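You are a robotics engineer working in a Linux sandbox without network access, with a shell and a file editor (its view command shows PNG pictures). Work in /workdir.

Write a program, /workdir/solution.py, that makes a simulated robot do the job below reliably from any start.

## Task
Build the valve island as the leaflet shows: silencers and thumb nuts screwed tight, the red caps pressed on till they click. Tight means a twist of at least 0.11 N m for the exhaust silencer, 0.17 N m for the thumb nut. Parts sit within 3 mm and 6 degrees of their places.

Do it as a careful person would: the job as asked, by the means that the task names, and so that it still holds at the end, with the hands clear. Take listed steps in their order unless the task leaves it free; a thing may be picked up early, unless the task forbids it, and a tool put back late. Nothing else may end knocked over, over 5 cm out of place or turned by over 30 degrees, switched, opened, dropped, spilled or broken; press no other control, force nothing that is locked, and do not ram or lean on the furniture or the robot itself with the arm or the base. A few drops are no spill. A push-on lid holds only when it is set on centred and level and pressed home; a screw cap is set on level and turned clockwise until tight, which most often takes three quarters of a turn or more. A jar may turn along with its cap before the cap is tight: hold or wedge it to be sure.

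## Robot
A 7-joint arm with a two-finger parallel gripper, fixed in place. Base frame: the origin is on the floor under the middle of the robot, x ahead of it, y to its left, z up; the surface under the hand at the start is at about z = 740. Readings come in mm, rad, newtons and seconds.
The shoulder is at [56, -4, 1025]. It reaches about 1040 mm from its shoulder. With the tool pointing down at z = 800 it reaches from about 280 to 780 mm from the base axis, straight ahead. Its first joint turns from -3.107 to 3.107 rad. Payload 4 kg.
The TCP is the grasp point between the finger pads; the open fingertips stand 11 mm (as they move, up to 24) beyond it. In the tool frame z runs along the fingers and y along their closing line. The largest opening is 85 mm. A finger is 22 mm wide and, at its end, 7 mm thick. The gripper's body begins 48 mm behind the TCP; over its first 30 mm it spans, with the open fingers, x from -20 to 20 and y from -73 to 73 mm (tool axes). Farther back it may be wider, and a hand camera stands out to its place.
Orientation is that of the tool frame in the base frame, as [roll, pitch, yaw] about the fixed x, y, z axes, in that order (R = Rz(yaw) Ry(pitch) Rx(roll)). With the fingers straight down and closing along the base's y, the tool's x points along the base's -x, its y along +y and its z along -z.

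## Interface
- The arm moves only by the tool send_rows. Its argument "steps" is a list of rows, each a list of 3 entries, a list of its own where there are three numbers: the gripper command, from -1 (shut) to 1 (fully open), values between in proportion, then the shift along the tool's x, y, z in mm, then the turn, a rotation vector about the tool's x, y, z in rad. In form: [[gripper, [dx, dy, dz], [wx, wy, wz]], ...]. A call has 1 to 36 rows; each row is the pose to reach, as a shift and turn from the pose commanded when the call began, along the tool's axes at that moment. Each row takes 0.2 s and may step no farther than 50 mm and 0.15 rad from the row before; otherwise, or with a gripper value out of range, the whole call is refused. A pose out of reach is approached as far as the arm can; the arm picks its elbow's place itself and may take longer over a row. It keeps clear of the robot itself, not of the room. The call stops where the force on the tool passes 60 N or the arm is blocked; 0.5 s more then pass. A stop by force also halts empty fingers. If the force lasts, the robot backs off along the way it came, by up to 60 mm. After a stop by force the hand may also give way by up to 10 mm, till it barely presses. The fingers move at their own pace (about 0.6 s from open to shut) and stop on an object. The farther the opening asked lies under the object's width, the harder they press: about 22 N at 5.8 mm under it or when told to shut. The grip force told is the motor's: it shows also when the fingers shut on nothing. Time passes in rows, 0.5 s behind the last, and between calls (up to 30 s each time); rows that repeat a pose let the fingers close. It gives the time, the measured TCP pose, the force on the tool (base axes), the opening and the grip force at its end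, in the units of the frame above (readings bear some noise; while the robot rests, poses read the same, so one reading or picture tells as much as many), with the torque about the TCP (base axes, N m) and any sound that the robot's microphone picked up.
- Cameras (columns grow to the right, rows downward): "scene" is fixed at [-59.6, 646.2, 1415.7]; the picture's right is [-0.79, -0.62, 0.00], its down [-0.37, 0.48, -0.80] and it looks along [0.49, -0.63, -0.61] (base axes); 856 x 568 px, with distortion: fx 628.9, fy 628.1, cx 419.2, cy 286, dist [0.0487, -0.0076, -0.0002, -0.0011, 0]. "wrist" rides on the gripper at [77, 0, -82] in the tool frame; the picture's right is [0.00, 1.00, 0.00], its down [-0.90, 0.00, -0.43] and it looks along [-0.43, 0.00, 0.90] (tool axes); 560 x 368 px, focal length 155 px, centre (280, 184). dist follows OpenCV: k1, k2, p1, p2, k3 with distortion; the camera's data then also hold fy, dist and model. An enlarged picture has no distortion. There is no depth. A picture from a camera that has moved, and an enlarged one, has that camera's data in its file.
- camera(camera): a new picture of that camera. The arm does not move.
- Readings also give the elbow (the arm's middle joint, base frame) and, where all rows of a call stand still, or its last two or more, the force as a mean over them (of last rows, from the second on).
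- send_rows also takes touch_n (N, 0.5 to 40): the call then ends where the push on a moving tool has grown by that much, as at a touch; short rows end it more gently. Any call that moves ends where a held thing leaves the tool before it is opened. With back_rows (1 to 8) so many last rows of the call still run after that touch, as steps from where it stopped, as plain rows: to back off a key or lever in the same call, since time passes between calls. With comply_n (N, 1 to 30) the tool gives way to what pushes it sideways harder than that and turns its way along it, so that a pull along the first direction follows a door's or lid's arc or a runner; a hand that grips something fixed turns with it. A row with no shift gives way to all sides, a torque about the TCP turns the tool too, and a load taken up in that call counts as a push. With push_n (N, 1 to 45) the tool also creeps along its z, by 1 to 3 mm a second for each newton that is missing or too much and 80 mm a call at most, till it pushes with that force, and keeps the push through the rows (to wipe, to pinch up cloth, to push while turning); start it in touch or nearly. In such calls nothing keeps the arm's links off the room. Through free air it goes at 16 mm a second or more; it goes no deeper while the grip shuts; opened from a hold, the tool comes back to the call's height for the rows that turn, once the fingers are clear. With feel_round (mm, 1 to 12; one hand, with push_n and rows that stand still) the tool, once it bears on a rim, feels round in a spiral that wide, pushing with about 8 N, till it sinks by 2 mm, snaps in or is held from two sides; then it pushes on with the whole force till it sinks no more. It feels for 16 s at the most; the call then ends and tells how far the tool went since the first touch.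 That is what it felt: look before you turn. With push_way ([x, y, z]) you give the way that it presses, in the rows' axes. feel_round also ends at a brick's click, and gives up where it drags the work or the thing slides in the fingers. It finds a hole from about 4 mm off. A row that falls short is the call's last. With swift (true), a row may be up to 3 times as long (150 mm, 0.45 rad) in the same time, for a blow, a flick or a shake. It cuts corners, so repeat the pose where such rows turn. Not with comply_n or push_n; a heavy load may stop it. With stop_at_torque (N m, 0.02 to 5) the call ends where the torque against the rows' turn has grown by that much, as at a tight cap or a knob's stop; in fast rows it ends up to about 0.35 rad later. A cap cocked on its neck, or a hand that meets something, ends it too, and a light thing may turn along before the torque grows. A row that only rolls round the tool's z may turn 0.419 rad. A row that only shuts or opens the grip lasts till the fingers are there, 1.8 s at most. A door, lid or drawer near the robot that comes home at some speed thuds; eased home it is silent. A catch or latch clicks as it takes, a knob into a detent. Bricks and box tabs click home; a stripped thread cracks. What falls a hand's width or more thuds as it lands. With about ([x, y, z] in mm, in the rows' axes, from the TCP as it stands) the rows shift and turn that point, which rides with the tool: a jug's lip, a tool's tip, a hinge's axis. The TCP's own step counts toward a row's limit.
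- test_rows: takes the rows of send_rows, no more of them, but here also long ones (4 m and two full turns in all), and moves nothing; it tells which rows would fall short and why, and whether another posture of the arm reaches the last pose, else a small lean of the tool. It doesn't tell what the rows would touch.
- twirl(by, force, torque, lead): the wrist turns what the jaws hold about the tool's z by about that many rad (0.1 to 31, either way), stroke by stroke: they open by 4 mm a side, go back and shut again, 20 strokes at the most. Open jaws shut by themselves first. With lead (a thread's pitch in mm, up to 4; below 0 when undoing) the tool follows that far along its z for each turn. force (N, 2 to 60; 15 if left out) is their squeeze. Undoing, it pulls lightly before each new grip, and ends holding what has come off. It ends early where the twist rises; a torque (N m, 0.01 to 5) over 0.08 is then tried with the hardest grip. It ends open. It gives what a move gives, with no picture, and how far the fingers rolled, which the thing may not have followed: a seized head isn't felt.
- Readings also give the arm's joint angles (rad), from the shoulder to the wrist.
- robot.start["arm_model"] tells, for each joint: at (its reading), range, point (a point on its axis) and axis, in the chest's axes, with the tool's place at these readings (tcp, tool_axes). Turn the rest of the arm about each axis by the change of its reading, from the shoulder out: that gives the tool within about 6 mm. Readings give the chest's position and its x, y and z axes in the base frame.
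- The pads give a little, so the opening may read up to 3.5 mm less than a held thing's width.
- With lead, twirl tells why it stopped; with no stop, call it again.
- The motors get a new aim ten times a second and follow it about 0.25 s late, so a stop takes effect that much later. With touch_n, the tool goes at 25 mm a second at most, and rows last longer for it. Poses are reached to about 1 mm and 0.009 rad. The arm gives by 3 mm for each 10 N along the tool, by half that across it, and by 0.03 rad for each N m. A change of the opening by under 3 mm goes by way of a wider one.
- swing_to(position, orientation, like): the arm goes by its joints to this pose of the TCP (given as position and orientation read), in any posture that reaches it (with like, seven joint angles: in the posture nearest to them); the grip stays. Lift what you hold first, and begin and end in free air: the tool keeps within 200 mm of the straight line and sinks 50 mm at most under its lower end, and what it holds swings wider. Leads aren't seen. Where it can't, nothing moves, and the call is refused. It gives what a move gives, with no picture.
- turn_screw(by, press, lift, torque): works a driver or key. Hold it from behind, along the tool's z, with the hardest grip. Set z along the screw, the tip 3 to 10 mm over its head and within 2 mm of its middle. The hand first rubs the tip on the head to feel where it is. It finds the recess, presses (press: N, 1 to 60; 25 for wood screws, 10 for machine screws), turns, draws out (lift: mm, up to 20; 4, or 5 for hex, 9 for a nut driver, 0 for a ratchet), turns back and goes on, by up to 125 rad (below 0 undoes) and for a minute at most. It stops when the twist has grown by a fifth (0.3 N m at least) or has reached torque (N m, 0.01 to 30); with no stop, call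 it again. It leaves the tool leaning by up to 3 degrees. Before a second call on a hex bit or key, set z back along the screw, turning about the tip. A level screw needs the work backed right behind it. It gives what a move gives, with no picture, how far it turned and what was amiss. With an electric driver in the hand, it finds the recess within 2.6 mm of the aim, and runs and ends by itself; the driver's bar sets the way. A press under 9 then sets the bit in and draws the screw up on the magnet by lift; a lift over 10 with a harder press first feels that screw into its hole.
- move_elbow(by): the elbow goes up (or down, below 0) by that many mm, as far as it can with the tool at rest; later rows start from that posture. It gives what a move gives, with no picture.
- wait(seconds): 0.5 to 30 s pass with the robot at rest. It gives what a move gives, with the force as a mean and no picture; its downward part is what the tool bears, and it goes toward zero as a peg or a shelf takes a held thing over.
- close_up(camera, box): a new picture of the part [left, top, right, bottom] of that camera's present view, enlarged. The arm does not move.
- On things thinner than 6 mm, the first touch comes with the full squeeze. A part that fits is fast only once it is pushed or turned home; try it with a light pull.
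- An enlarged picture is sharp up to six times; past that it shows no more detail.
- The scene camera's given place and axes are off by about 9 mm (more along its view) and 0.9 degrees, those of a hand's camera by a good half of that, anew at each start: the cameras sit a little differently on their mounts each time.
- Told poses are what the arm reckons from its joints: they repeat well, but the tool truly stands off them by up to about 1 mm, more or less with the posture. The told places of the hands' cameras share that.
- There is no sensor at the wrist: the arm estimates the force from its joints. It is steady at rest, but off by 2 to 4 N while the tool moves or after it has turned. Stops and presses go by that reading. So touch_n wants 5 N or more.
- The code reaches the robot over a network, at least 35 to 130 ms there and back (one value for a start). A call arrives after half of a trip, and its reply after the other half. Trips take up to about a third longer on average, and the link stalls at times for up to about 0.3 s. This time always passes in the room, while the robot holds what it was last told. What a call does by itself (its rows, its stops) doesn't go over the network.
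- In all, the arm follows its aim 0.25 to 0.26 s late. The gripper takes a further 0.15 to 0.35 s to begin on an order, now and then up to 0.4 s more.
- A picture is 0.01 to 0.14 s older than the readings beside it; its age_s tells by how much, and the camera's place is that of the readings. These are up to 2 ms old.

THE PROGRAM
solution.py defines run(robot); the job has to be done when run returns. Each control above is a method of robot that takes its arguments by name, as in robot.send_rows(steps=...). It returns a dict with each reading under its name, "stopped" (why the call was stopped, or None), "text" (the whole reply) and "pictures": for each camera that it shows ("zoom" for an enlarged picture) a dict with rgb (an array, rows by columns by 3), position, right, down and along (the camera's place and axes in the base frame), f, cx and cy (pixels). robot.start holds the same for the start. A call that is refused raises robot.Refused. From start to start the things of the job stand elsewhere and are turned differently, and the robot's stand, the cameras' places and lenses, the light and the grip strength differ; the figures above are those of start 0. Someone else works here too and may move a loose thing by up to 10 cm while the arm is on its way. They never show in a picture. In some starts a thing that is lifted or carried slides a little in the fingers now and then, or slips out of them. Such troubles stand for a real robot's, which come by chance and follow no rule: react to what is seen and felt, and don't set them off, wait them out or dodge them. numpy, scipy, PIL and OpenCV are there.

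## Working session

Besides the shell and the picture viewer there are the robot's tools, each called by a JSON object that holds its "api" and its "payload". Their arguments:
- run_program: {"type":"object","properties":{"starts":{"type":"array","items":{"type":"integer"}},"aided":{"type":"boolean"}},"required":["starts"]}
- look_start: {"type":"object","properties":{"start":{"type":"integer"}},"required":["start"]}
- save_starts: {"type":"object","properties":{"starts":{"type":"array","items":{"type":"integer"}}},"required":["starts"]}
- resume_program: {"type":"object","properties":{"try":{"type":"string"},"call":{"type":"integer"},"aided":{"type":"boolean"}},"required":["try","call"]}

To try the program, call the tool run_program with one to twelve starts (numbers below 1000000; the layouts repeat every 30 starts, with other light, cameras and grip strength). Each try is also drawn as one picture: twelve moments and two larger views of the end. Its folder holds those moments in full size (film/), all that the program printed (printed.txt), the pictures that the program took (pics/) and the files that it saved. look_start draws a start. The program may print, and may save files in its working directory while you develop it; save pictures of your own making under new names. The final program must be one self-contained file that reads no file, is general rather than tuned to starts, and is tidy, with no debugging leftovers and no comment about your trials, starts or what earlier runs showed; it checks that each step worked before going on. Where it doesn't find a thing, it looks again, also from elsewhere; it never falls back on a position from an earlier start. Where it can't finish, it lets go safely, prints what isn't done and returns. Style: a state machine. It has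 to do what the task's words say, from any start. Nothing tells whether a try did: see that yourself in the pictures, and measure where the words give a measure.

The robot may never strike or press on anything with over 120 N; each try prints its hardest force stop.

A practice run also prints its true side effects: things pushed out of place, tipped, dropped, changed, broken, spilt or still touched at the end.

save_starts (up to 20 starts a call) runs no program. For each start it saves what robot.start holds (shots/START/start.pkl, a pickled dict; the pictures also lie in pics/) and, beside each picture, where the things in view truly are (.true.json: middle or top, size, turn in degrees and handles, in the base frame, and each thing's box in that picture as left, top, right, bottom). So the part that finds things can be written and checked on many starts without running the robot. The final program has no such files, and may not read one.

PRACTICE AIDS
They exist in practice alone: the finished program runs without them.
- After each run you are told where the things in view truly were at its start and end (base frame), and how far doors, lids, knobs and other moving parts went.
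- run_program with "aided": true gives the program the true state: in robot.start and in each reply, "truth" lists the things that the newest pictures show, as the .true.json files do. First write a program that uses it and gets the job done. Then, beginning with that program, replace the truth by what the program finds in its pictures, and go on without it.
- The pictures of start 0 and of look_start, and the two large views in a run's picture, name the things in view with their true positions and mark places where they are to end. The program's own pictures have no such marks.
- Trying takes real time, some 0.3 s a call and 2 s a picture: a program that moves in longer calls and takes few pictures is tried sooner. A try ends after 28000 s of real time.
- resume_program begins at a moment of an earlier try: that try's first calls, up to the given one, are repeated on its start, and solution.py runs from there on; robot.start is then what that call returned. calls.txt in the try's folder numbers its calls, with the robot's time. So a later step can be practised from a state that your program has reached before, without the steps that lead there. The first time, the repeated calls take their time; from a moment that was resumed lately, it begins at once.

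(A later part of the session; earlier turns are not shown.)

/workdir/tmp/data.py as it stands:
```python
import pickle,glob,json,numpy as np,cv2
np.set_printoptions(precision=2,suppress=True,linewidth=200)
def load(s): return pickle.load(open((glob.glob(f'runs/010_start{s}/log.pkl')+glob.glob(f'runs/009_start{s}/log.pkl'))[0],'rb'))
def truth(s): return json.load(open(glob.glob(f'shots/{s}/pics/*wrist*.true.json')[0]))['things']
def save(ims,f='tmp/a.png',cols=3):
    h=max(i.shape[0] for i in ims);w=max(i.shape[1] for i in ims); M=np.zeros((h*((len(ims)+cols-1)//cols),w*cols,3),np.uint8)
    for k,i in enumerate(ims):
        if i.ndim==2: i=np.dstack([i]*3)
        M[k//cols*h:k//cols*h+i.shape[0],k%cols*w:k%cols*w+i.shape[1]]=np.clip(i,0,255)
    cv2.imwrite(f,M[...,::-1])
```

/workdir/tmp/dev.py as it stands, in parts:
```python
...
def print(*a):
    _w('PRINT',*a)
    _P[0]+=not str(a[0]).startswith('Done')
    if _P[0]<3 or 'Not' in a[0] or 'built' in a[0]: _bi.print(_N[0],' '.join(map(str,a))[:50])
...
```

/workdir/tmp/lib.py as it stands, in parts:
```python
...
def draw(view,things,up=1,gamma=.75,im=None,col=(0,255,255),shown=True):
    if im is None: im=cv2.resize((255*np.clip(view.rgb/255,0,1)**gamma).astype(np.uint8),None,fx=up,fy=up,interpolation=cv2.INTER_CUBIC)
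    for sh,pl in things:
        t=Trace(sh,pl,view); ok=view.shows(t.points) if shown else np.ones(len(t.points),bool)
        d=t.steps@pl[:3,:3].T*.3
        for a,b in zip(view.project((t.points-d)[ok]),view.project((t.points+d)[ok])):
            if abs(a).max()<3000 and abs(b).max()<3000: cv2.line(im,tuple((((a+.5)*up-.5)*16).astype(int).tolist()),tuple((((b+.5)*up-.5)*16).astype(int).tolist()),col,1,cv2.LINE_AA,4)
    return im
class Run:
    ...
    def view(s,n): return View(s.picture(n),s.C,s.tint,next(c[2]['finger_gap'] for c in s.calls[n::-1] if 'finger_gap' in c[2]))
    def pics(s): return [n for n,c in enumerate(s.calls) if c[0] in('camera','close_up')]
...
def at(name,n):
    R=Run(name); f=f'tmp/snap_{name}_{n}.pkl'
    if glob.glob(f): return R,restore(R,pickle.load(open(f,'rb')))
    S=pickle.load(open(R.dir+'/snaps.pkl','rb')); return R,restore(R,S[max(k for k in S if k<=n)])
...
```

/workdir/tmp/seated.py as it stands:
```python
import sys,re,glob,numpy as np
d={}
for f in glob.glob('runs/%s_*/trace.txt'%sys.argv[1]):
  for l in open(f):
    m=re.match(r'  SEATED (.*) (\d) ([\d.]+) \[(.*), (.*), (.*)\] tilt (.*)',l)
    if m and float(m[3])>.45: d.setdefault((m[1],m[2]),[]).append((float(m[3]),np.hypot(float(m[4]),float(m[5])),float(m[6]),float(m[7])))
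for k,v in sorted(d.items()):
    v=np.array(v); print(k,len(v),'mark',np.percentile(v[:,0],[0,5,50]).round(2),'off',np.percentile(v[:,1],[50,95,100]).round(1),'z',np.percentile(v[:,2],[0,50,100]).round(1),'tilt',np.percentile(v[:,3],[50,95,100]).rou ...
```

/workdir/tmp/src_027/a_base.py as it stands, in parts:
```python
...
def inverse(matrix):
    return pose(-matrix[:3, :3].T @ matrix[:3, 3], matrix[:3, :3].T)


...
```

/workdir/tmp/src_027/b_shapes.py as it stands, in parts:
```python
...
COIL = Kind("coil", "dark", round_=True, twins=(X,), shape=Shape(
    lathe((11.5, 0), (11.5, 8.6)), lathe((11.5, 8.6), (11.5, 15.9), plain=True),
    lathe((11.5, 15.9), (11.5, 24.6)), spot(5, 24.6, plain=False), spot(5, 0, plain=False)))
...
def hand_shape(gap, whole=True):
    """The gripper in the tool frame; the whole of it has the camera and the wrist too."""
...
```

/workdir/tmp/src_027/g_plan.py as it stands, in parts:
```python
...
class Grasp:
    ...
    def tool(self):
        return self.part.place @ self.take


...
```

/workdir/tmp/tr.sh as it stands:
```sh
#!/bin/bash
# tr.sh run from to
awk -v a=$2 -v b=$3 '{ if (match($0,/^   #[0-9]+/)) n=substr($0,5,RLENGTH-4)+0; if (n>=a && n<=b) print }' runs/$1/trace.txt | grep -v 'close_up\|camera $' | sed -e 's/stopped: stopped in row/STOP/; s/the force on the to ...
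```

```bash
cd /workdir; cat tmp/ver.py | head -40; python3 tmp/ver.py 027; python3 tmp/seated.py 027 | tail -30; for r in runs/027_*; do echo $r $(grep -c '^search' $r/trace.txt) $(grep -c '^set_down' $r/trace.txt) $(grep -c '^unload' $r/trace.txt) $(grep -c 'ISLAND' $r/trace.txt) $(grep -c 'feel_round' $r/trace.txt) $(grep -c '^press' $r/trace.txt) $(grep -c "push_n': 25" $r/trace.txt); done
```

```text
import sys,re,glob
for d in sorted(glob.glob('runs/%s_*'%sys.argv[1])):
    seat=st=None; tw={}; ck={}; h={}; ev=[]; done=0; fmax=0
    for l in open(d+'/trace.txt'):
        m=re.match(r'(\w+) \[(.*?)\] cpu',l)
        if m: st,seat=m[1],m[2]
        if 'twirl' in l and 'stopped' in l:
            m=re.search(r'([\d.]+) N m',l); tw.setdefault(seat,[]).append(m[1] if m else '?')
        if 'heard' in l and re.search('click|snap',l) and 'cap' in seat: ck[seat]=ck.get(seat,0)+1
        if 'heard' in l and re.search('crack',l): ev.append('CRACK')
        m=re.match(r'  SEATED (.*?) \d ([\d.]+) \[.*, (.*)\] tilt',l)
        if m: h[seat]=float(m[3])
        m=re.search(r' F \[(.*?)\]',l)
        if m: fmax=max(fmax,sum(float(x)**2 for x in m[1].split(','))**.5)
        if l.startswith('PRINT Done'): done+=1
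        elif l.startswith('PRINT'): ev.append(l[6:].split(':')[0]+(':drop' if 'left the' in l else ''))
        if st=='press' and l.startswith('press'): ev.append('press')
    print(d[5:],done,'tw',[v[-1] for k,v in sorted(tw.items())],'clicks',len(ck),'h',[round(v,1) for k,v in sorted(h.items()) if re.match('sil|thumb|red',k)],'F%.0f'%fmax,ev)
027_start1069 37 tw ['?', '?', '?', '?'] clicks 4 h [-0.0, 2.8, 2.9, 0.8, -1.4, 0.1, -2.6, -2.3] F12 ['carry:drop', 'carry:drop', 'press', 'press', 'press', 'press', 'The valve island is built.\n']
027_start120 37 tw ['?', '?', '?', '?'] clicks 4 h [0.8, 2.3, 2.4, 0.5, -0.1, 0.4, -1.8, -1.5] F11 ['press', 'press', 'press', 'press', 'The valve island is built.\n']
027_start122 37 tw ['?', '?', '?', '?'] clicks 4 h [0.9, 1.9, 1.8, 0.3, -0.0, -0.8, -1.5, -2.2] F11 ['press', 'press', 'press', 'grip', 'press', 'The valve island is built.\n']
027_start124 37 tw ['?', '?', '?', '?'] clicks 4 h [0.8, 2.6, 3.1, 1.1, -0.2, -0.5, -1.8, -1.2] F10 ['press', 'press', 'press', 'press', 'The valve island is built.\n']
027_start126 37 tw ['?', '?', '?', '?'] clicks 4 h [1.2, 1.7, 2.1, 1.0, 0.0, 0.2, -1.3, -0.9] F10 ['grip', 'press', 'press', 'press', 'press', 'The valve island is built.\n']
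027_start128 37 tw ['?', '?', '?', '?'] clicks 4 h [0.8, 1.3, 1.9, 0.9, 0.3, 0.6, -1.0, -0.8] F10 ['press', 'press', 'press', 'press', 'The valve island is built.\n']
027_start130 37 tw ['?', '?', '?', '?'] clicks 4 h [0.8, 2.0, 2.5, 0.9, -0.6, 0.5, -1.6, -1.3] F11 ['carry:drop', 'carry:drop', 'grip', 'carry:drop', 'check', 'press', 'press', 'press', 'press', 'The valve island is built.\n']
027_start131 37 tw ['?', '?', '?', '?'] clicks 4 h [0.8, 2.7, 2.6, 0.3, -0.0, -0.5, -1.7, -2.0] F11 ['press', 'press', 'press', 'press', 'The valve island is built.\n']
027_start133 37 tw ['?', '?', '?', '?'] clicks 4 h [-0.4, 3.9, 2.0, 1.9, -1.2, 0.5, -2.7, -2.7] F11 ['press', 'press', 'press', 'press', 'The valve island is built.\n']
027_start135 18 tw ['?', '?', '?', '?'] clicks 0 h [0.8, 1.2, -0.4, -1.2] F8 ['decide', 'decide', 'decide', 'decide', 'decide', 'decide', 'decide', 'decide', 'decide', 'Not done']
027_start137 37 tw ['?', '?', '?', '?'] clicks 4 h [1.0, 3.6, 2.5, 0.9, -0.1, 0.3, -1.2, -1.2] F12 ['press', 'press', 'press', 'press', 'The valve island is built.\n']
027_start139 37 tw ['?', '?', '?', '?'] clicks 4 h [0.9, 2.2, 2.6, 1.0, 1.0, 0.2, -1.4, -1.2] F11 ['set_down:drop', 'press', 'press', 'press', 'press', 'The valve island is built.\n']
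('blanking block', '1') 12 mark [0.74 0.75 0.8 ] off [0.7 1.6 2. ] z [-0.9 -0.4  2.8] tilt [0.4 1.  1.2]
('clamp bar', '1') 12 mark [0.86 0.87 0.93] off [0.4 0.9 0.9] z [-3.  -1.1  0.3] tilt [0.4 0.7 0.9]
('coil', '1') 45 mark [0.74 0.75 0.88] off [0.5 0.9 1. ] z [-2.  -0.4  1. ] tilt [0.5 2.  2.3]
('green valve', '1') 24 mark [0.9  0.9  0.92] off [0.5 1.1 1.5] z [-1.1 -0.7 -0.2] tilt [0.5 1.  1. ]
('orange valve', '1') 24 mark [0.89 0.89 0.9 ] off [0.5 0.9 1.1] z [-1.2 -0.6  0.4] tilt [0.3 0.7 0.7]
('red cap', '1') 88 mark [0.86 0.9  0.94] off [0.5 1.  1.7] z [-0.4  1.2  5. ] tilt [0.4 0.7 0.8]
('red cap', '2') 1 mark [0.91 0.91 0.91] off [0.8 0.8 0.8] z [2. 2. 2.] tilt [0.2 0.2 0.2]
('silencer', '1') 46 mark [0.54 0.8  0.88] off [0.5 1.2 1.4] z [-1.4  1.   2.5] tilt [0.3 0.8 1.9]
('silencer', '2') 24 mark [0.81 0.82 0.86] off [0.6 1.1 1.2] z [-0.3  0.6  1.4] tilt [0.2 0.5 0.6]
('thumb nut', '1') 46 mark [0.9  0.92 0.95] off [0.7 1.1 1.4] z [-2.7  2.3  3.6] tilt [0.7 3.  3.7]
('thumb nut', '2') 106 mark [0.85 0.88 0.94] off [0.5 1.  1.3] z [-1.4  0.9  4.8] tilt [0.8 3.4 4.2]
runs/027_start1069 4 6 1 0 1 4 0
runs/027_start120 0 2 0 0 1 4 0
runs/027_start122 1 2 0 0 0 4 0
runs/027_start124 0 7 4 0 15 4 0
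runs/027_start126 1 4 0 0 0 4 0
runs/027_start128 0 4 0 0 1 4 0
runs/027_start130 4 7 0 1 0 4 0
runs/027_start131 0 1 1 0 0 4 0
runs/027_start133 1 3 0 0 2 4 0
runs/027_start135 1 2 0 0 0 0 0
runs/027_start137 0 6 0 0 1 4 0
runs/027_start139 1 6 3 0 1 4 0
```

```bash
cd /workdir; grep -n 'feel_round' runs/027_start124/trace.txt | cut -c1-40 | tr '\n' ' '; echo; grep  'CAL\|^unload\|^insert' runs/027_start124/trace.txt | cut -c1-90; 
```

```text
223:   #143 t396 send_ 8 {'push_n': 8, ' 259:   #162 t442 send_ 8 {'push_n': 8, ' 298:   #184 t491 send_ 8 {'push_n': 8, ' 358:   #219 t558 send_ 8 {'push_n': 8, ' 397:   #241 t606 send_ 8 {'push_n': 8, ' 435:   #262 t638 send_ 8 {'push_n': 8, ' 497:   #297 t701 send_ 8 {'push_n': 8, ' 723:   #447 t1249 send_ 8 {'push_n': 8,  757:   #465 t1276 send_ 8 {'push_n': 8,  792:   #484 t1305 send_ 8 {'push_n': 8,  826:   #502 t1333 send_ 8 {'push_n': 8,  860:   #520 t1361 send_ 8 {'push_n': 8,  899:   #540 t1389 send_ 8 {'push_n': 8,  938:   #560 t1418 send_ 8 {'push_n': 8,  1000:   #595 t1480 send_ 8 {'push_n': 8, 
  CAL 5 [-2.9, 9.1, 4.3] [0.001, 0.003, 0.01] misfit 0.31
unload [silencer in port 1] cpu 43 
insert [silencer in port 1] cpu 45 
unload [silencer in port 2] cpu 47 
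insert [silencer in port 2] cpu 49 
insert [green valve in pocket 1] cpu 52 
insert [green valve in pocket 4] cpu 54 
insert [orange valve in pocket 2] cpu 56 
insert [orange valve in pocket 5] cpu 61 
insert [blanking block in pocket 3] cpu 63 
insert [clamp bar on the studs] cpu 66 
unload [thumb nut on stud 1] cpu 68 
insert [thumb nut on stud 1] cpu 70 
unload [thumb nut on stud 2] cpu 75 
insert [thumb nut on stud 2] cpu 77 
insert [coil on valve 1] cpu 81 
insert [coil on valve 2] cpu 82 
insert [coil on valve 4] cpu 84 
insert [coil on valve 5] cpu 85 
insert [red cap on valve 1] cpu 86 
insert [red cap on valve 2] cpu 88 
insert [red cap on valve 4] cpu 88 
insert [red cap on valve 5] cpu 93 
```

```bash
cd /workdir; tmp/tr.sh 027_start124 28 62 150 | head -50; tmp/tr.sh 027_start124 134 146 220;  tmp/tr.sh 027_start124 438 449 220; grep -h 'CAL' runs/02[67]*/trace.txt runs/018*/trace.txt | cut -c1-60 | sort -t, -k2 -n | awk 'NR<4||NR>32'; grep SEEMING runs/027_start124/trace.txt | cut -c1-80
```

```text
   #30 t38 5  [-400.4,99.9,259.7] gap 85.1 F [5.7,4.7,-2.5] j3 0.21 j7 -0.85
  BENCH [409.3,320.4,768.9] leaflet 0.71 [-35.0,245.0,-31.0]; tray 0.80 [-360.0,17.0,-31.0]; bin 0.67 [-483.0,238.0,-31.0]; blanking block 0.89 [439.0
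inspect [silencer in port 1] cpu 40 silencer 0.80 [31.0,169.0,-31.0]
   #33 t71 11  [28.2,134.1,118.6] gap 85.1 F [3.9,6.2,-1.1] j3 0.00 j7 0.01
decide [silencer in port 1] cpu 43 silencer 0.86 [31.0,168.0,-31.0]
  GRASP final True open 35 tilt 0 goal [-140.0,8.0,-8.0] up 1.0 
pick [silencer in port 1] cpu 43 silencer 0.86 [31.0,168.0,-31.0]
   #35 t75 2  [30.9,168.0,60.4] gap 35.7 F [4.2,5.3,-2.1] j3 -0.02 j7 0.07
   #37 t76 1  [30.9,168.0,51.9] gap 35.7 F [5.2,6.0,-2.0] j3 -0.02 j7 0.07
   #38 t79 10 {'touch_n': 7} [30.7,168.5,5.3] gap 35.7 F [-1.6,-0.7,-0.2] j3 -0.02 j7 0.07
grip [silencer in port 1] cpu 43 
   #40 t80 1  [30.9,167.8,5.6] gap 21.3 F [-1.8,-0.6,0.3] j3 -0.02 j7 0.08
  SEEMING silencer [-0.03,0.07,0.06] hold [1.45,1.45,36.07]
carry [silencer in port 1] cpu 43 
   #42 t84 13  [-140.7,10.0,67.0] gap 21.3 F [-1.1,-0.8,-1.1] j3 -0.07 j7 -0.04
  GAUGE silencer [-0.12,-0.01,0.16] 0.001 mark 0.93
unload [silencer in port 1] cpu 43 
set_down [silencer in port 1] cpu 43 
   #44 t88 14  [-19.6,-123.2,35.2] gap 21.3 F [-2.3,-0.5,-0.7] j3 0.02 j7 -0.07
  GAUGE silencer [-0.13,0.02,0.16] 0.001 mark 0.94
   #46 t89 2  [-19.4,-122.4,11.3] gap 21.3 F [-2.5,0.6,-0.7] j3 0.02 j7 -0.07
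   #47 t91 5 {'touch_n': 7} [-19.3,-122.6,5.4] gap 21.3 F [1.0,0.2,5.5] j3 0.02 j7 -0.07
   #48 t93 1  [-19.3,-122.8,5.4] gap 36.5 F [1.4,0.7,0.5] j3 0.02 j7 -0.07
   #49 t94 4  [-19.2,-122.4,58.6] gap 36.5 F [1.2,-1.1,0.1] j3 0.02 j7 -0.08
inspect [silencer in port 1] cpu 44 silencer 1.00 [-20.0,-125.0,-31.0]
   #50 t96 4  [-19.9,-159.9,118.4] gap 36.5 F [1.6,-0.5,-0.6] j3 -0.01 j7 0.01
decide [silencer in port 1] cpu 45 silencer 0.84 [-19.0,-124.0,-31.0]
  GRASP final True open 35 tilt 0 goal [-140.0,8.0,-8.0] up 1.0 
pick [silencer in port 1] cpu 45 silencer 0.84 [-19.0,-124.0,-31.0]
   #52 t98 4  [-19.7,-123.6,59.5] gap 35.7 F [1.6,-0.2,-0.4] j3 0.01 j7 -0.09
   #54 t99 1  [-18.6,-123.7,51.8] gap 35.7 F [1.7,-0.4,-0.1] j3 0.01 j7 -0.09
   #55 t102 10 {'touch_n': 7} [-18.9,-123.9,5.0] gap 35.7 F [-0.2,-0.1,1.2] j3 0.01 j7 -0.09
grip [silencer in port 1] cpu 45 
   #57 t103 1  [-18.9,-123.7,5.1] gap 21.3 F [0.2,0.1,1.1] j3 0.01 j7 -0.09
  SEEMING silencer [-0.11,-0.09,0.19] hold [0.56,0.56,35.77]
carry [silencer in port 1] cpu 45 
   #59 t107 15  [-140.1,8.7,65.0] gap 21.3 F [0.2,-0.5,0.9] j3 -0.07 j7 -0.03
  GAUGE silencer [-0.11,-0.01,0.06] 0.002 mark 0.92
  SEAT silencer [-0.37,-0.66] 1.00
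insert [silencer in port 1] cpu 45 
   #61 t108 1  [-140.0,8.1,59.7] gap 21.3 F [-0.6,-1.4,0.5] j3 -0.07 j7 -0.04
   #62 t110 5 {'touch_n': 7} [-140.6,8.3,39.6] gap 21.3 F [0.2,0.1,0.0] j3 -0.07 j7 -0.04
   #134 t378 10 {'touch_n': 7} [-193.2,190.7,-1.1] gap 65.4 F [-0.6,0.5,1.3] j3 -0.05 j7 -0.28
grip [green valve in pocket 1] cpu 52 
   #136 t380 1  [-193.1,190.9,-0.1] gap 52.1 F [-0.6,0.6,0.9] j3 -0.05 j7 -0.28
  SEEMING green valve [-0.5,-0.11,0.53] hold [1.8,0.0,30.79]
carry [green valve in pocket 1] cpu 52 
   #138 t385 19  [-68.3,-0.1,66.2] gap 52.1 F [-0.3,0.7,1.1] j3 0.33 j7 -1.45
  GAUGE green valve [-0.83,-0.23,1.45] 0.001 mark 0.92
  SEAT green valve [0.46,-0.51] 1.00
insert [green valve in pocket 1] cpu 52 
   #140 t386 1  [-66.7,-0.4,63.1] gap 52.1 F [-0.3,1.0,1.6] j3 0.32 j7 -1.44
   #141 t388 5 {'touch_n': 7} [-66.6,-1.3,41.9] gap 52.1 F [-0.8,0.2,-0.9] j3 0.30 j7 -1.42
   #142 t390 7 {'touch_n': 7} [-67.2,-0.9,36.0] gap 52.1 F [0.2,0.0,-0.5] j3 0.30 j7 -1.42 STOP 7: touch
  HEIGHT green valve 3.7 off [-0.3,-0.04]
   #143 t396 8 {'push_n': 8,'feel_round': 2} [-70.6,1.2,30.8] gap 52.1 F [1.0,-0.2,5.5] j3 0.29 j7 -1.42 STOP 8: it sank and bears again,or is held from two sides;  the tool went since the first touch: [-1.1,4.1,-5.0]
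  HEIGHT green valve -1.5 off [-3.77,1.98]
leave [green valve in pocket 1] cpu 52 
   #144 t397 1  [-70.6,1.2,30.8] gap 60.0 F [0.6,-2.0,-1.0] j3 0.29 j7 -1.42
   #145 t398 4  [-71.0,1.1,85.9] gap 60.0 F [1.2,0.0,-2.7] j3 0.33 j7 -1.45
check [green valve in pocket 1] cpu 52 
  SEAT green valve [0.0,0.0] 0.29
  SEATED green valve 1 0.90 [0.71,-0.91,-0.48] tilt 0.4
PRINT Done: check green valve in pocket 1
inspect [green valve in pocket 4] cpu 52 green valve 0.89 [-324.0,122.0,-27.0]
   #439 t1233 1  [-112.8,-77.4,5.0] gap 22.8 F [0.2,0.3,-1.3] j3 0.05 j7 0.10
  SEEMING coil [-0.55,0.04,0.86] hold [1.12,1.93,35.85]
carry [coil on valve 1] cpu 81 
   #441 t1236 13  [-68.0,14.7,127.0] gap 22.8 F [1.0,0.7,-3.2] j3 0.37 j7 -0.68
   #442 t1237 move_ 0 {'by': 200} [-68.3,14.6,127.4] gap 22.8 F [0.7,1.2,-3.1] j3 0.37 j7 -0.68
  GAUGE coil [-0.15,-0.13,0.16] 0.004 mark 0.93
  SEAT coil [0.38,-0.87] 0.87
insert [coil on valve 1] cpu 81 
   #444 t1238 1  [-67.7,14.1,122.7] gap 22.8 F [1.7,0.5,-3.1] j3 0.37 j7 -0.67
   #445 t1240 5 {'touch_n': 7} [-67.5,13.8,102.3] gap 22.8 F [-0.3,0.3,-0.2] j3 0.36 j7 -0.66
   #446 t1242 21 {'touch_n': 7} [-68.2,13.9,98.0] gap 22.8 F [-1.2,-0.2,0.7] j3 0.35 j7 -0.66 STOP 6: touch
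  HEIGHT coil 34.0 off [-0.38,0.18]
   #447 t1249 8 {'push_n': 8,'feel_round': 2} [-69.5,13.2,64.0] gap 22.8 F [-0.8,-0.2,5.2] j3 0.33 j7 -0.65 STOP 8: it sank and bears again,or is held from two sides;  the tool went since the first touch: [-1.5,0.4,-34.0
  HEIGHT coil -0.0 off [-1.74,-0.34]
leave [coil on valve 1] cpu 81 
   #448 t1250 1  [-69.5,13.2,64.0] gap 30.8 F [-0.5,0.4,1.2] j3 0.33 j7 -0.65
   #449 t1251 4  [-69.6,12.9,118.9] gap 30.8 F [-0.6,0.6,0.6] j3 0.35 j7 -0.68
check [coil on valve 1] cpu 81 
  CAL 5 [2.5, -5.5, 8.9] [-0.004, -0.012, 0.004] misfit 0.21
  CAL 5 [-1.7, -5.0, -8.7] [-0.004, -0.002, -0.01] misfit 0.
  CAL 5 [-1.8, -4.5, -8.7] [-0.003, -0.003, -0.008] misfit 0
  CAL 5 [-0.7, 4.3, 2.0] [-0.0, 0.006, 0.001] misfit 0.19
  CAL 5 [3.9, 4.4, -2.3] [0.009, -0.002, 0.002] misfit 0.64
  CAL 5 [-2.7, 5.2, 0.8] [0.007, 0.001, -0.001] misfit 0.80
  CAL 5 [-2.9, 9.1, 4.3] [0.001, 0.003, 0.01] misfit 0.31
  SEEMING silencer [-0.03, 0.07, 0.06] hold [1.45, 1.45, 36.07]
  SEEMING silencer [-0.11, -0.09, 0.19] hold [0.56, 0.56, 35.77]
  SEEMING silencer [0.12, -0.2, -0.11] hold [2.1, 0.56, 36.33]
  SEEMING silencer [-0.14, 0.04, 0.21] hold [0.32, 0.08, 36.57]
  SEEMING green valve [-0.5, -0.11, 0.53] hold [1.8, 0.0, 30.79]
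  SEEMING green valve [-0.76, -0.05, 1.03] hold [-1.6, 0.0, 30.31]
  SEEMING orange valve [-0.81, -0.16, 0.84] hold [1.59, 0.0, 30.6]
  SEEMING orange valve [-0.43, 0.2, 0.39] hold [0.26, -0.0, 31.67]
  SEEMING orange valve [-0.67, 0.15, 0.5] hold [-1.26, 0.0, 30.35]
  SEEMING blanking block [-1.22, -0.27, 1.7] hold [1.02, 0.0, 30.97]
  SEEMING clamp bar [0.21, 0.18, 0.13] hold [-2.94, -0.0, 25.9]
  SEEMING thumb nut [-0.33, 0.04, 0.64] hold [1.47, 0.4, 33.0]
  SEEMING thumb nut [-0.48, 0.0, 0.92] hold [0.81, 0.22, 32.49]
  SEEMING thumb nut [-0.29, -0.03, 0.46] hold [-2.73, -1.58, 33.16]
  SEEMING thumb nut [-0.21, -0.07, 0.45] hold [1.16, 0.67, 32.81]
  SEEMING thumb nut [-0.28, 0.04, 0.62] hold [0.94, 0.54, 32.91]
  SEEMING coil [-0.55, 0.04, 0.86] hold [1.12, 1.93, 35.85]
  SEEMING coil [-0.32, 0.03, 0.44] hold [0.57, 2.13, 36.43]
  SEEMING coil [-0.24, -0.02, 0.28] hold [0.42, 1.55, 36.36]
  SEEMING coil [-0.31, -0.04, 0.36] hold [0.34, 1.28, 36.02]
  SEEMING red cap [-0.37, 0.03, 0.52] hold [0.62, 1.07, 30.43]
  SEEMING red cap [-0.41, -0.01, 0.58] hold [-0.01, -0.02, 30.29]
  SEEMING red cap [-0.15, -0.01, 0.23] hold [0.03, 0.1, 30.4]
  SEEMING red cap [-0.12, -0.03, 0.17] hold [0.0, -1.85, 31.17]
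  SEEMING red cap [-0.51, 0.05, 0.75] hold [-0.0, 0.39, 29.97]
```

```bash
cd /workdir; for r in runs/018_* runs/026_* runs/027_*; do echo $(grep -m1 -o 'BENCH \[[^]]*\]' $r/trace.txt | awk '{print $4}') ${r:5} feel $(grep -c 'feel_round' $r/trace.txt) unl $(grep -c '^unload' $r/trace.txt) $(grep -m1 CAL $r/trace.txt) $(grep SEEMING $r/trace.txt | sed 's/.*\[\(.*\)\] hold.*/\1/' | awk -F, '{a+=$1;c+=$3}END{printf "seem %.2f %.2f",a/NR,c/NR}'); done | sort -n
```

```text
768.9] 027_start124 feel 15 unl 4 CAL 5 [-2.9, 9.1, 4.3] [0.001, 0.003, 0.01] misfit 0.31 seem -0.36 0.51
769.0] 026_start1117 feel 0 unl 0 CAL 5 [2.9, -0.2, -5.2] [0.01, 0.004, 0.003] misfit 0.64 seem -0.49 0.61
769.2] 027_start1069 feel 1 unl 1 CAL 5 [-1.7, -5.0, -8.7] [-0.004, -0.002, -0.01] misfit 0.97 seem -0.53 0.64
769.4] 018_start38 feel 1 unl 0 CAL 5 [-0.3, -4.4, 2.0] [-0.001, 0.002, 0.001] misfit 0.50 seem -0.35 0.41
769.5] 026_start1069 feel 1 unl 2 CAL 5 [-1.8, -4.5, -8.7] [-0.003, -0.003, -0.008] misfit 0.79 seem -0.59 0.70
769.5] 027_start139 feel 1 unl 3 CAL 5 [3.5, -3.0, 4.3] [-0.008, 0.007, 0.002] misfit 0.41 seem -0.28 0.34
769.6] 027_start135 feel 0 unl 0 CAL 5 [-2.7, 5.2, 0.8] [0.007, 0.001, -0.001] misfit 0.80 seem -0.63 0.81
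769.8] 018_start15 feel 1 unl 2 CAL 5 [-0.7, 1.3, 2.2] [-0.012, -0.012, 0.006] misfit 0.22 seem -0.53 0.60
769.8] 018_start32 feel 0 unl 2 CAL 5 [4.2, 0.3, 4.9] [0.002, -0.001, -0.003] misfit 0.52 seem -0.30 0.36
769.8] 026_start1050 feel 1 unl 0 CAL 5 [2.6, -2.2, -12.3] [-0.001, -0.001, 0.008] misfit 0.34 seem -0.60 0.74
769.9] 027_start130 feel 0 unl 0 CAL 5 [-2.0, -4.3, 1.9] [-0.016, -0.006, -0.002] misfit 0.31 seem -0.36 0.45
770.0] 018_start17 feel 2 unl 0 CAL 5 [-0.2, -3.3, -0.1] [0.004, -0.005, 0.001] misfit 0.27 seem -0.35 0.36
770.0] 018_start4 feel 0 unl 0 CAL 5 [1.5, -1.3, -3.1] [-0.001, -0.006, 0.002] misfit 0.30 seem -0.42 0.52
770.0] 026_start1023 feel 1 unl 0 CAL 5 [3.3, 3.0, 1.9] [-0.004, -0.0, 0.002] misfit 0.45 seem -0.23 0.31
770.0] 026_start1112 feel 2 unl 1 CAL 5 [0.3, -1.0, 15.5] [0.007, -0.011, 0.001] misfit 0.44 seem -0.42 0.47
770.0] 027_start128 feel 1 unl 0 CAL 5 [4.6, -2.5, 14.1] [-0.006, -0.002, -0.002] misfit 0.36 seem -0.41 0.50
770.0] 027_start137 feel 1 unl 0 CAL 5 [-1.5, -3.9, 3.1] [0.004, 0.01, 0.005] misfit 0.42 seem -0.38 0.45
770.1] 018_start16 feel 0 unl 0 CAL 5 [2.3, -3.4, -0.3] [0.008, -0.006, 0.004] misfit 0.46 seem -0.37 0.44
770.1] 026_start96 feel 0 unl 2 CAL 5 [1.4, 3.8, -11.1] [0.006, -0.01, -0.004] misfit 0.65 seem -0.63 0.87
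770.2] 026_start1115 feel 0 unl 0 CAL 5 [-10.1, -3.6, -6.1] [-0.006, -0.004, 0.003] misfit 0.23 seem -0.45 0.55
770.3] 026_start1030 feel 2 unl 1 CAL 5 [-0.7, -0.2, -7.4] [0.003, 0.004, 0.006] misfit 0.72 seem -0.61 0.83
770.3] 027_start122 feel 0 unl 0 CAL 5 [4.3, 4.1, 7.0] [0.006, 0.008, -0.002] misfit 0.27 seem -0.35 0.47
770.3] 027_start126 feel 0 unl 0 CAL 5 [3.5, -0.8, 7.7] [0.014, -0.002, -0.005] misfit 0.27 seem -0.48 0.56
770.4] 018_start13 feel 0 unl 1 CAL 5 [1.9, 2.1, -0.2] [0.001, 0.002, -0.0] misfit 0.25 seem -0.45 0.54
770.4] 018_start18 feel 1 unl 0 CAL 5 [1.7, -2.6, 7.5] [0.005, -0.002, 0.002] misfit 0.28 seem -0.41 0.53
770.4] 027_start133 feel 2 unl 0 CAL 5 [2.9, 4.0, -11.7] [0.006, 0.001, -0.005] misfit 0.87 seem -0.71 1.08
770.5] 027_start120 feel 1 unl 0 CAL 5 [2.6, -2.5, 3.4] [0.001, -0.01, 0.004] misfit 0.18 seem -0.43 0.51
770.6] 026_start1032 feel 3 unl 0 CAL 5 [-1.2, -0.3, -2.1] [0.004, 0.004, 0.007] misfit 0.81 seem -0.65 0.89
770.6] 026_start1125 feel 1 unl 0 CAL 5 [3.6, -3.8, -2.3] [-0.0, -0.005, -0.003] misfit 0.16 seem -0.44 0.50
770.7] 026_start1091 feel 0 unl 0 CAL 5 [-3.6, 4.0, 3.3] [0.003, -0.01, 0.004] misfit 0.15 seem -0.42 0.54
770.8] 018_start14 feel 1 unl 0 CAL 5 [-2.5, -3.3, -2.4] [-0.001, 0.002, 0.002] misfit 0.19 seem -0.39 0.48
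770.9] 026_start1059 feel 2 unl 0 CAL 5 [2.5, -5.5, 8.9] [-0.004, -0.012, 0.004] misfit 0.21 seem -0.42 0.47
771.0] 018_start1 feel 0 unl 0 CAL 5 [-0.7, 4.3, 2.0] [-0.0, 0.006, 0.001] misfit 0.19 seem -0.36 0.46
771.0] 027_start131 feel 0 unl 1 CAL 5 [-2.0, 0.6, 0.4] [0.008, 0.002, -0.006] misfit 0.38 seem -0.64 0.81
771.1] 018_start5 feel 1 unl 0 CAL 5 [3.9, 4.4, -2.3] [0.009, -0.002, 0.002] misfit 0.64 seem -0.49 0.69
771.2] 018_start41 feel 0 unl 0 CAL 5 [-5.1, 1.8, 1.3] [0.003, 0.0, 0.01] misfit 0.32 seem -0.23 0.25
```

```bash
cd /workdir; cat > tmp/t8.py <<'E'
exec(open('tmp/lib.py').read())
import sys
for nm in sys.argv[1:]:
  R=Run(nm)
  for n,c in enumerate(R.calls):
    if c[0]=='send_rows' and c[1].get('feel_round'):
        a,b=R.calls[n-1][2],c[2]; Rm=Rotation.from_euler('xyz',a['orientation']).as_matrix()
        print(nm,n,'tool-frame move',(Rm.T@(np.array(b['position'])-a['position'])).round(1),'F',(Rm.T@np.array(b['contact_force'])).round(1),'j7 %.1f'%a['joint angles'][6],'gap',a['finger_gap'])
E
python3 tmp/t8.py 027_start124 026_start1032; grep -A3 '^check' runs/027_start124/trace.txt | grep SEATED | cut -c1-70 | head -20
```

```text
027_start124 143 tool-frame move [-3.4 -2.1  5.2] F [1.8 0.8 1.2] j7 -1.4 gap 52.1
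027_start124 162 tool-frame move [-4.1  1.4  4.8] F [-6.2  3.1 -8.2] j7 1.4 gap 52.1
027_start124 184 tool-frame move [-2.6 -1.7  5.2] F [-2.7  3.1 -9.2] j7 -1.5 gap 52.1
027_start124 219 tool-frame move [-2.7  2.1  4.9] F [-3.9  0.3 -8.7] j7 1.5 gap 52.1
027_start124 241 tool-frame move [-3.7 -1.7  4.8] F [ 2.  -2.5 -8.6] j7 -1.4 gap 52.1
027_start124 262 tool-frame move [-0.9 -1.  16.4] F [-0.7  0.9 -0.4] j7 -1.4 gap 16.0
027_start124 297 tool-frame move [-1.4  2.2  2.5] F [-4.  -4.2 -7. ] j7 -0.1 gap 24.7
027_start124 447 tool-frame move [-1.3 -0.4 34. ] F [-0.4 -0.4 -1.2] j7 -0.7 gap 22.8
027_start124 465 tool-frame move [-2.1  0.7 33.8] F [-0.1 -1.3 -2.1] j7 0.9 gap 22.8
027_start124 484 tool-frame move [-2.1 -1.5 34.1] F [-2.2  1.1 -0.3] j7 -0.5 gap 22.8
027_start124 502 tool-frame move [-1.6  1.  33.8] F [-2.3 -0.5  1.2] j7 1.1 gap 22.0
027_start124 520 tool-frame move [-2.7 -0.6  8.5] F [ 2.3  1.1 -0.9] j7 -0.1 gap 16.7
027_start124 540 tool-frame move [-1.9  0.9  8.5] F [-0.4  0.9 -1.5] j7 0.8 gap 16.7
027_start124 560 tool-frame move [-2.2 -1.3  8.7] F [-1.1  0.6 -0.2] j7 0.1 gap 16.7
027_start124 595 tool-frame move [-3.1 -3.   8.7] F [-0.2  0.8 -0.2] j7 -0.7 gap 16.7
026_start1032 491 tool-frame move [-0.6  0.5  7.4] F [-1.5 -2.4  0.2] j7 -0.7 gap 16.8
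026_start1032 513 tool-frame move [-1.6  0.7  8.3] F [0.7 1.8 0.4] j7 -0.9 gap 16.8
026_start1032 582 tool-frame move [-1.9  0.7  8.4] F [0.4 1.6 0.6] j7 -0.7 gap 16.8
  SEATED silencer 1 0.89 [-0.2, -0.41, 1.58] tilt 0.2
  SEATED silencer 1 0.87 [1.12, 0.69, 2.16] tilt 0.5
  SEATED green valve 1 0.90 [0.71, -0.91, -0.48] tilt 0.4
  SEATED green valve 1 0.92 [-0.35, -1.02, -0.92] tilt 0.3
  SEATED orange valve 1 0.90 [0.73, -0.34, -0.44] tilt 0.3
  SEATED orange valve 1 0.91 [-0.28, -0.25, -1.06] tilt 0.5
  SEATED blanking block 1 0.80 [0.11, -0.56, -0.52] tilt 0.2
  SEATED clamp bar 1 0.92 [0.43, -0.53, 0.3] tilt 0.9
  SEATED thumb nut 1 0.96 [-0.25, -0.42, 2.42] tilt 0.9
  SEATED thumb nut 1 0.97 [0.69, 0.21, 3.46] tilt 0.7
  SEATED coil 1 0.83 [0.68, -0.4, -0.39] tilt 0.3
  SEATED coil 1 0.82 [-0.32, -0.41, -0.58] tilt 0.5
  SEATED coil 1 0.75 [0.62, -0.41, -0.41] tilt 0.5
  SEATED coil 1 0.93 [-0.58, -0.84, -0.34] tilt 0.6
  SEATED red cap 1 0.97 [0.08, -0.46, 2.56] tilt 0.2
  SEATED red cap 1 0.95 [-0.52, -0.6, 1.09] tilt 0.6
  SEATED red cap 1 0.98 [0.21, -0.26, 1.25] tilt 0.2
  SEATED red cap 1 0.95 [0.48, 0.18, 1.15] tilt 0.3
  SEATED silencer 1 0.86 [-0.16, -0.35, -0.24] tilt 0.4
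  SEATED silencer 1 0.93 [0.38, -0.37, -0.45] tilt 0.3
```

```bash
cd /workdir; cat > tmp/t8.py <<'E'
exec(open('tmp/lib.py').read())
ims=[]
for nm,k in (('027_start124',440),('027_start124',443),('027_start131',None),('027_start133',None)):
    if k is None:
        L=open('runs/%s/trace.txt'%nm).read(); i=L.index('SEEMING coil'); k=int(re.findall(r'#(\d+) close_up',L[:i])[-1])
    R,J=at(nm,k+1 if k!=443 else 443); v=R.view(k)
    gap=next(c[2]['finger_gap'] for c in R.calls[k::-1] if 'finger_gap' in c[2])
    im=draw(v,[(hand_shape(round(gap),False),v.tool)],up=2,shown=False,col=(255,255,0),gamma=.5)
    im=draw(v,[(COIL.shape,v.tool@inverse(J.grasp.hold))],up=2,im=im,shown=False)
    ims.append(im[120:620,260:860]); print(nm,k,gap)
save(ims,cols=2)
E
python3 tmp/t8.py
```

```text
027_start124 440 22.8
027_start124 443 22.8
027_start131 337 22.8
027_start133 389 22.3
```

View /workdir/tmp/a.png

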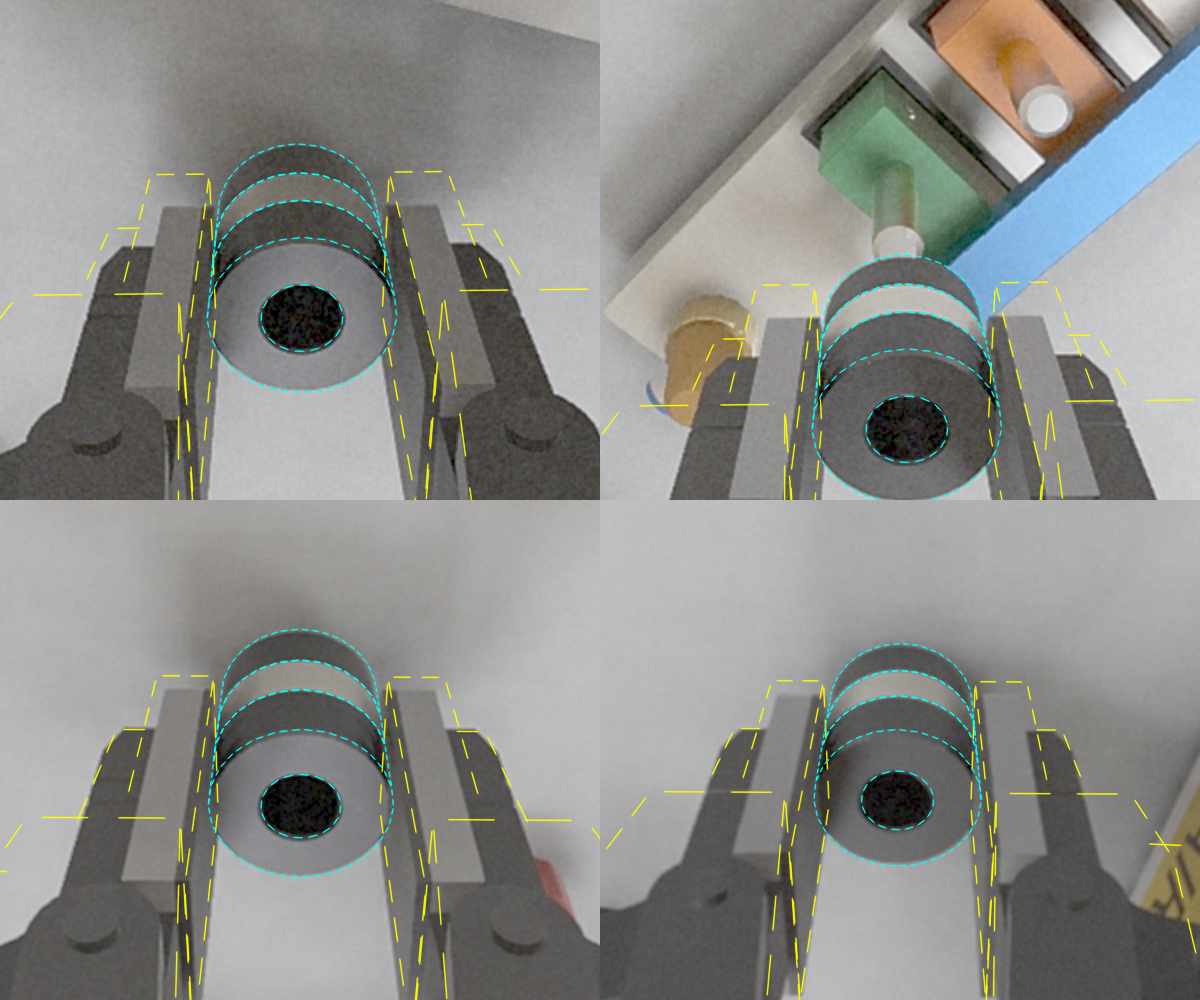

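```bash
cd /workdir; cat > tmp/t8.py <<'E'
exec(open('tmp/lib.py').read())
ims=[]
for nm in ('027_start124','027_start131','027_start133'):
    R,J=at(nm,60); P=R.pics()
    for k in (P[1],P[3]):
        v=R.view(k); v.screens=[]
        im=draw(v,[(hand_shape(85,False),v.tool)],up=2,shown=False,col=(255,255,0),gamma=.6)
        ims.append(im[300:,160:960]); print(nm,k,R.calls[k][1],R.calls[k-1][2]['finger_gap'])
save(ims,cols=2)
E
python3 tmp/t8.py
```

```text
027_start124 4 {'camera': 'wrist', 'box': [141, 53, 421, 237]} 85.1
027_start124 8 {'camera': 'wrist', 'box': [140, 53, 420, 237]} 85.1
027_start131 6 {'camera': 'wrist', 'box': [139, 54, 419, 238]} 85.2
027_start131 10 {'camera': 'wrist', 'box': [141, 53, 421, 237]} 85.2
027_start133 4 {'camera': 'wrist', 'box': [140, 53, 420, 237]} 85.1
027_start133 9 {'camera': 'wrist', 'box': [140, 53, 420, 237]} 85.1
```

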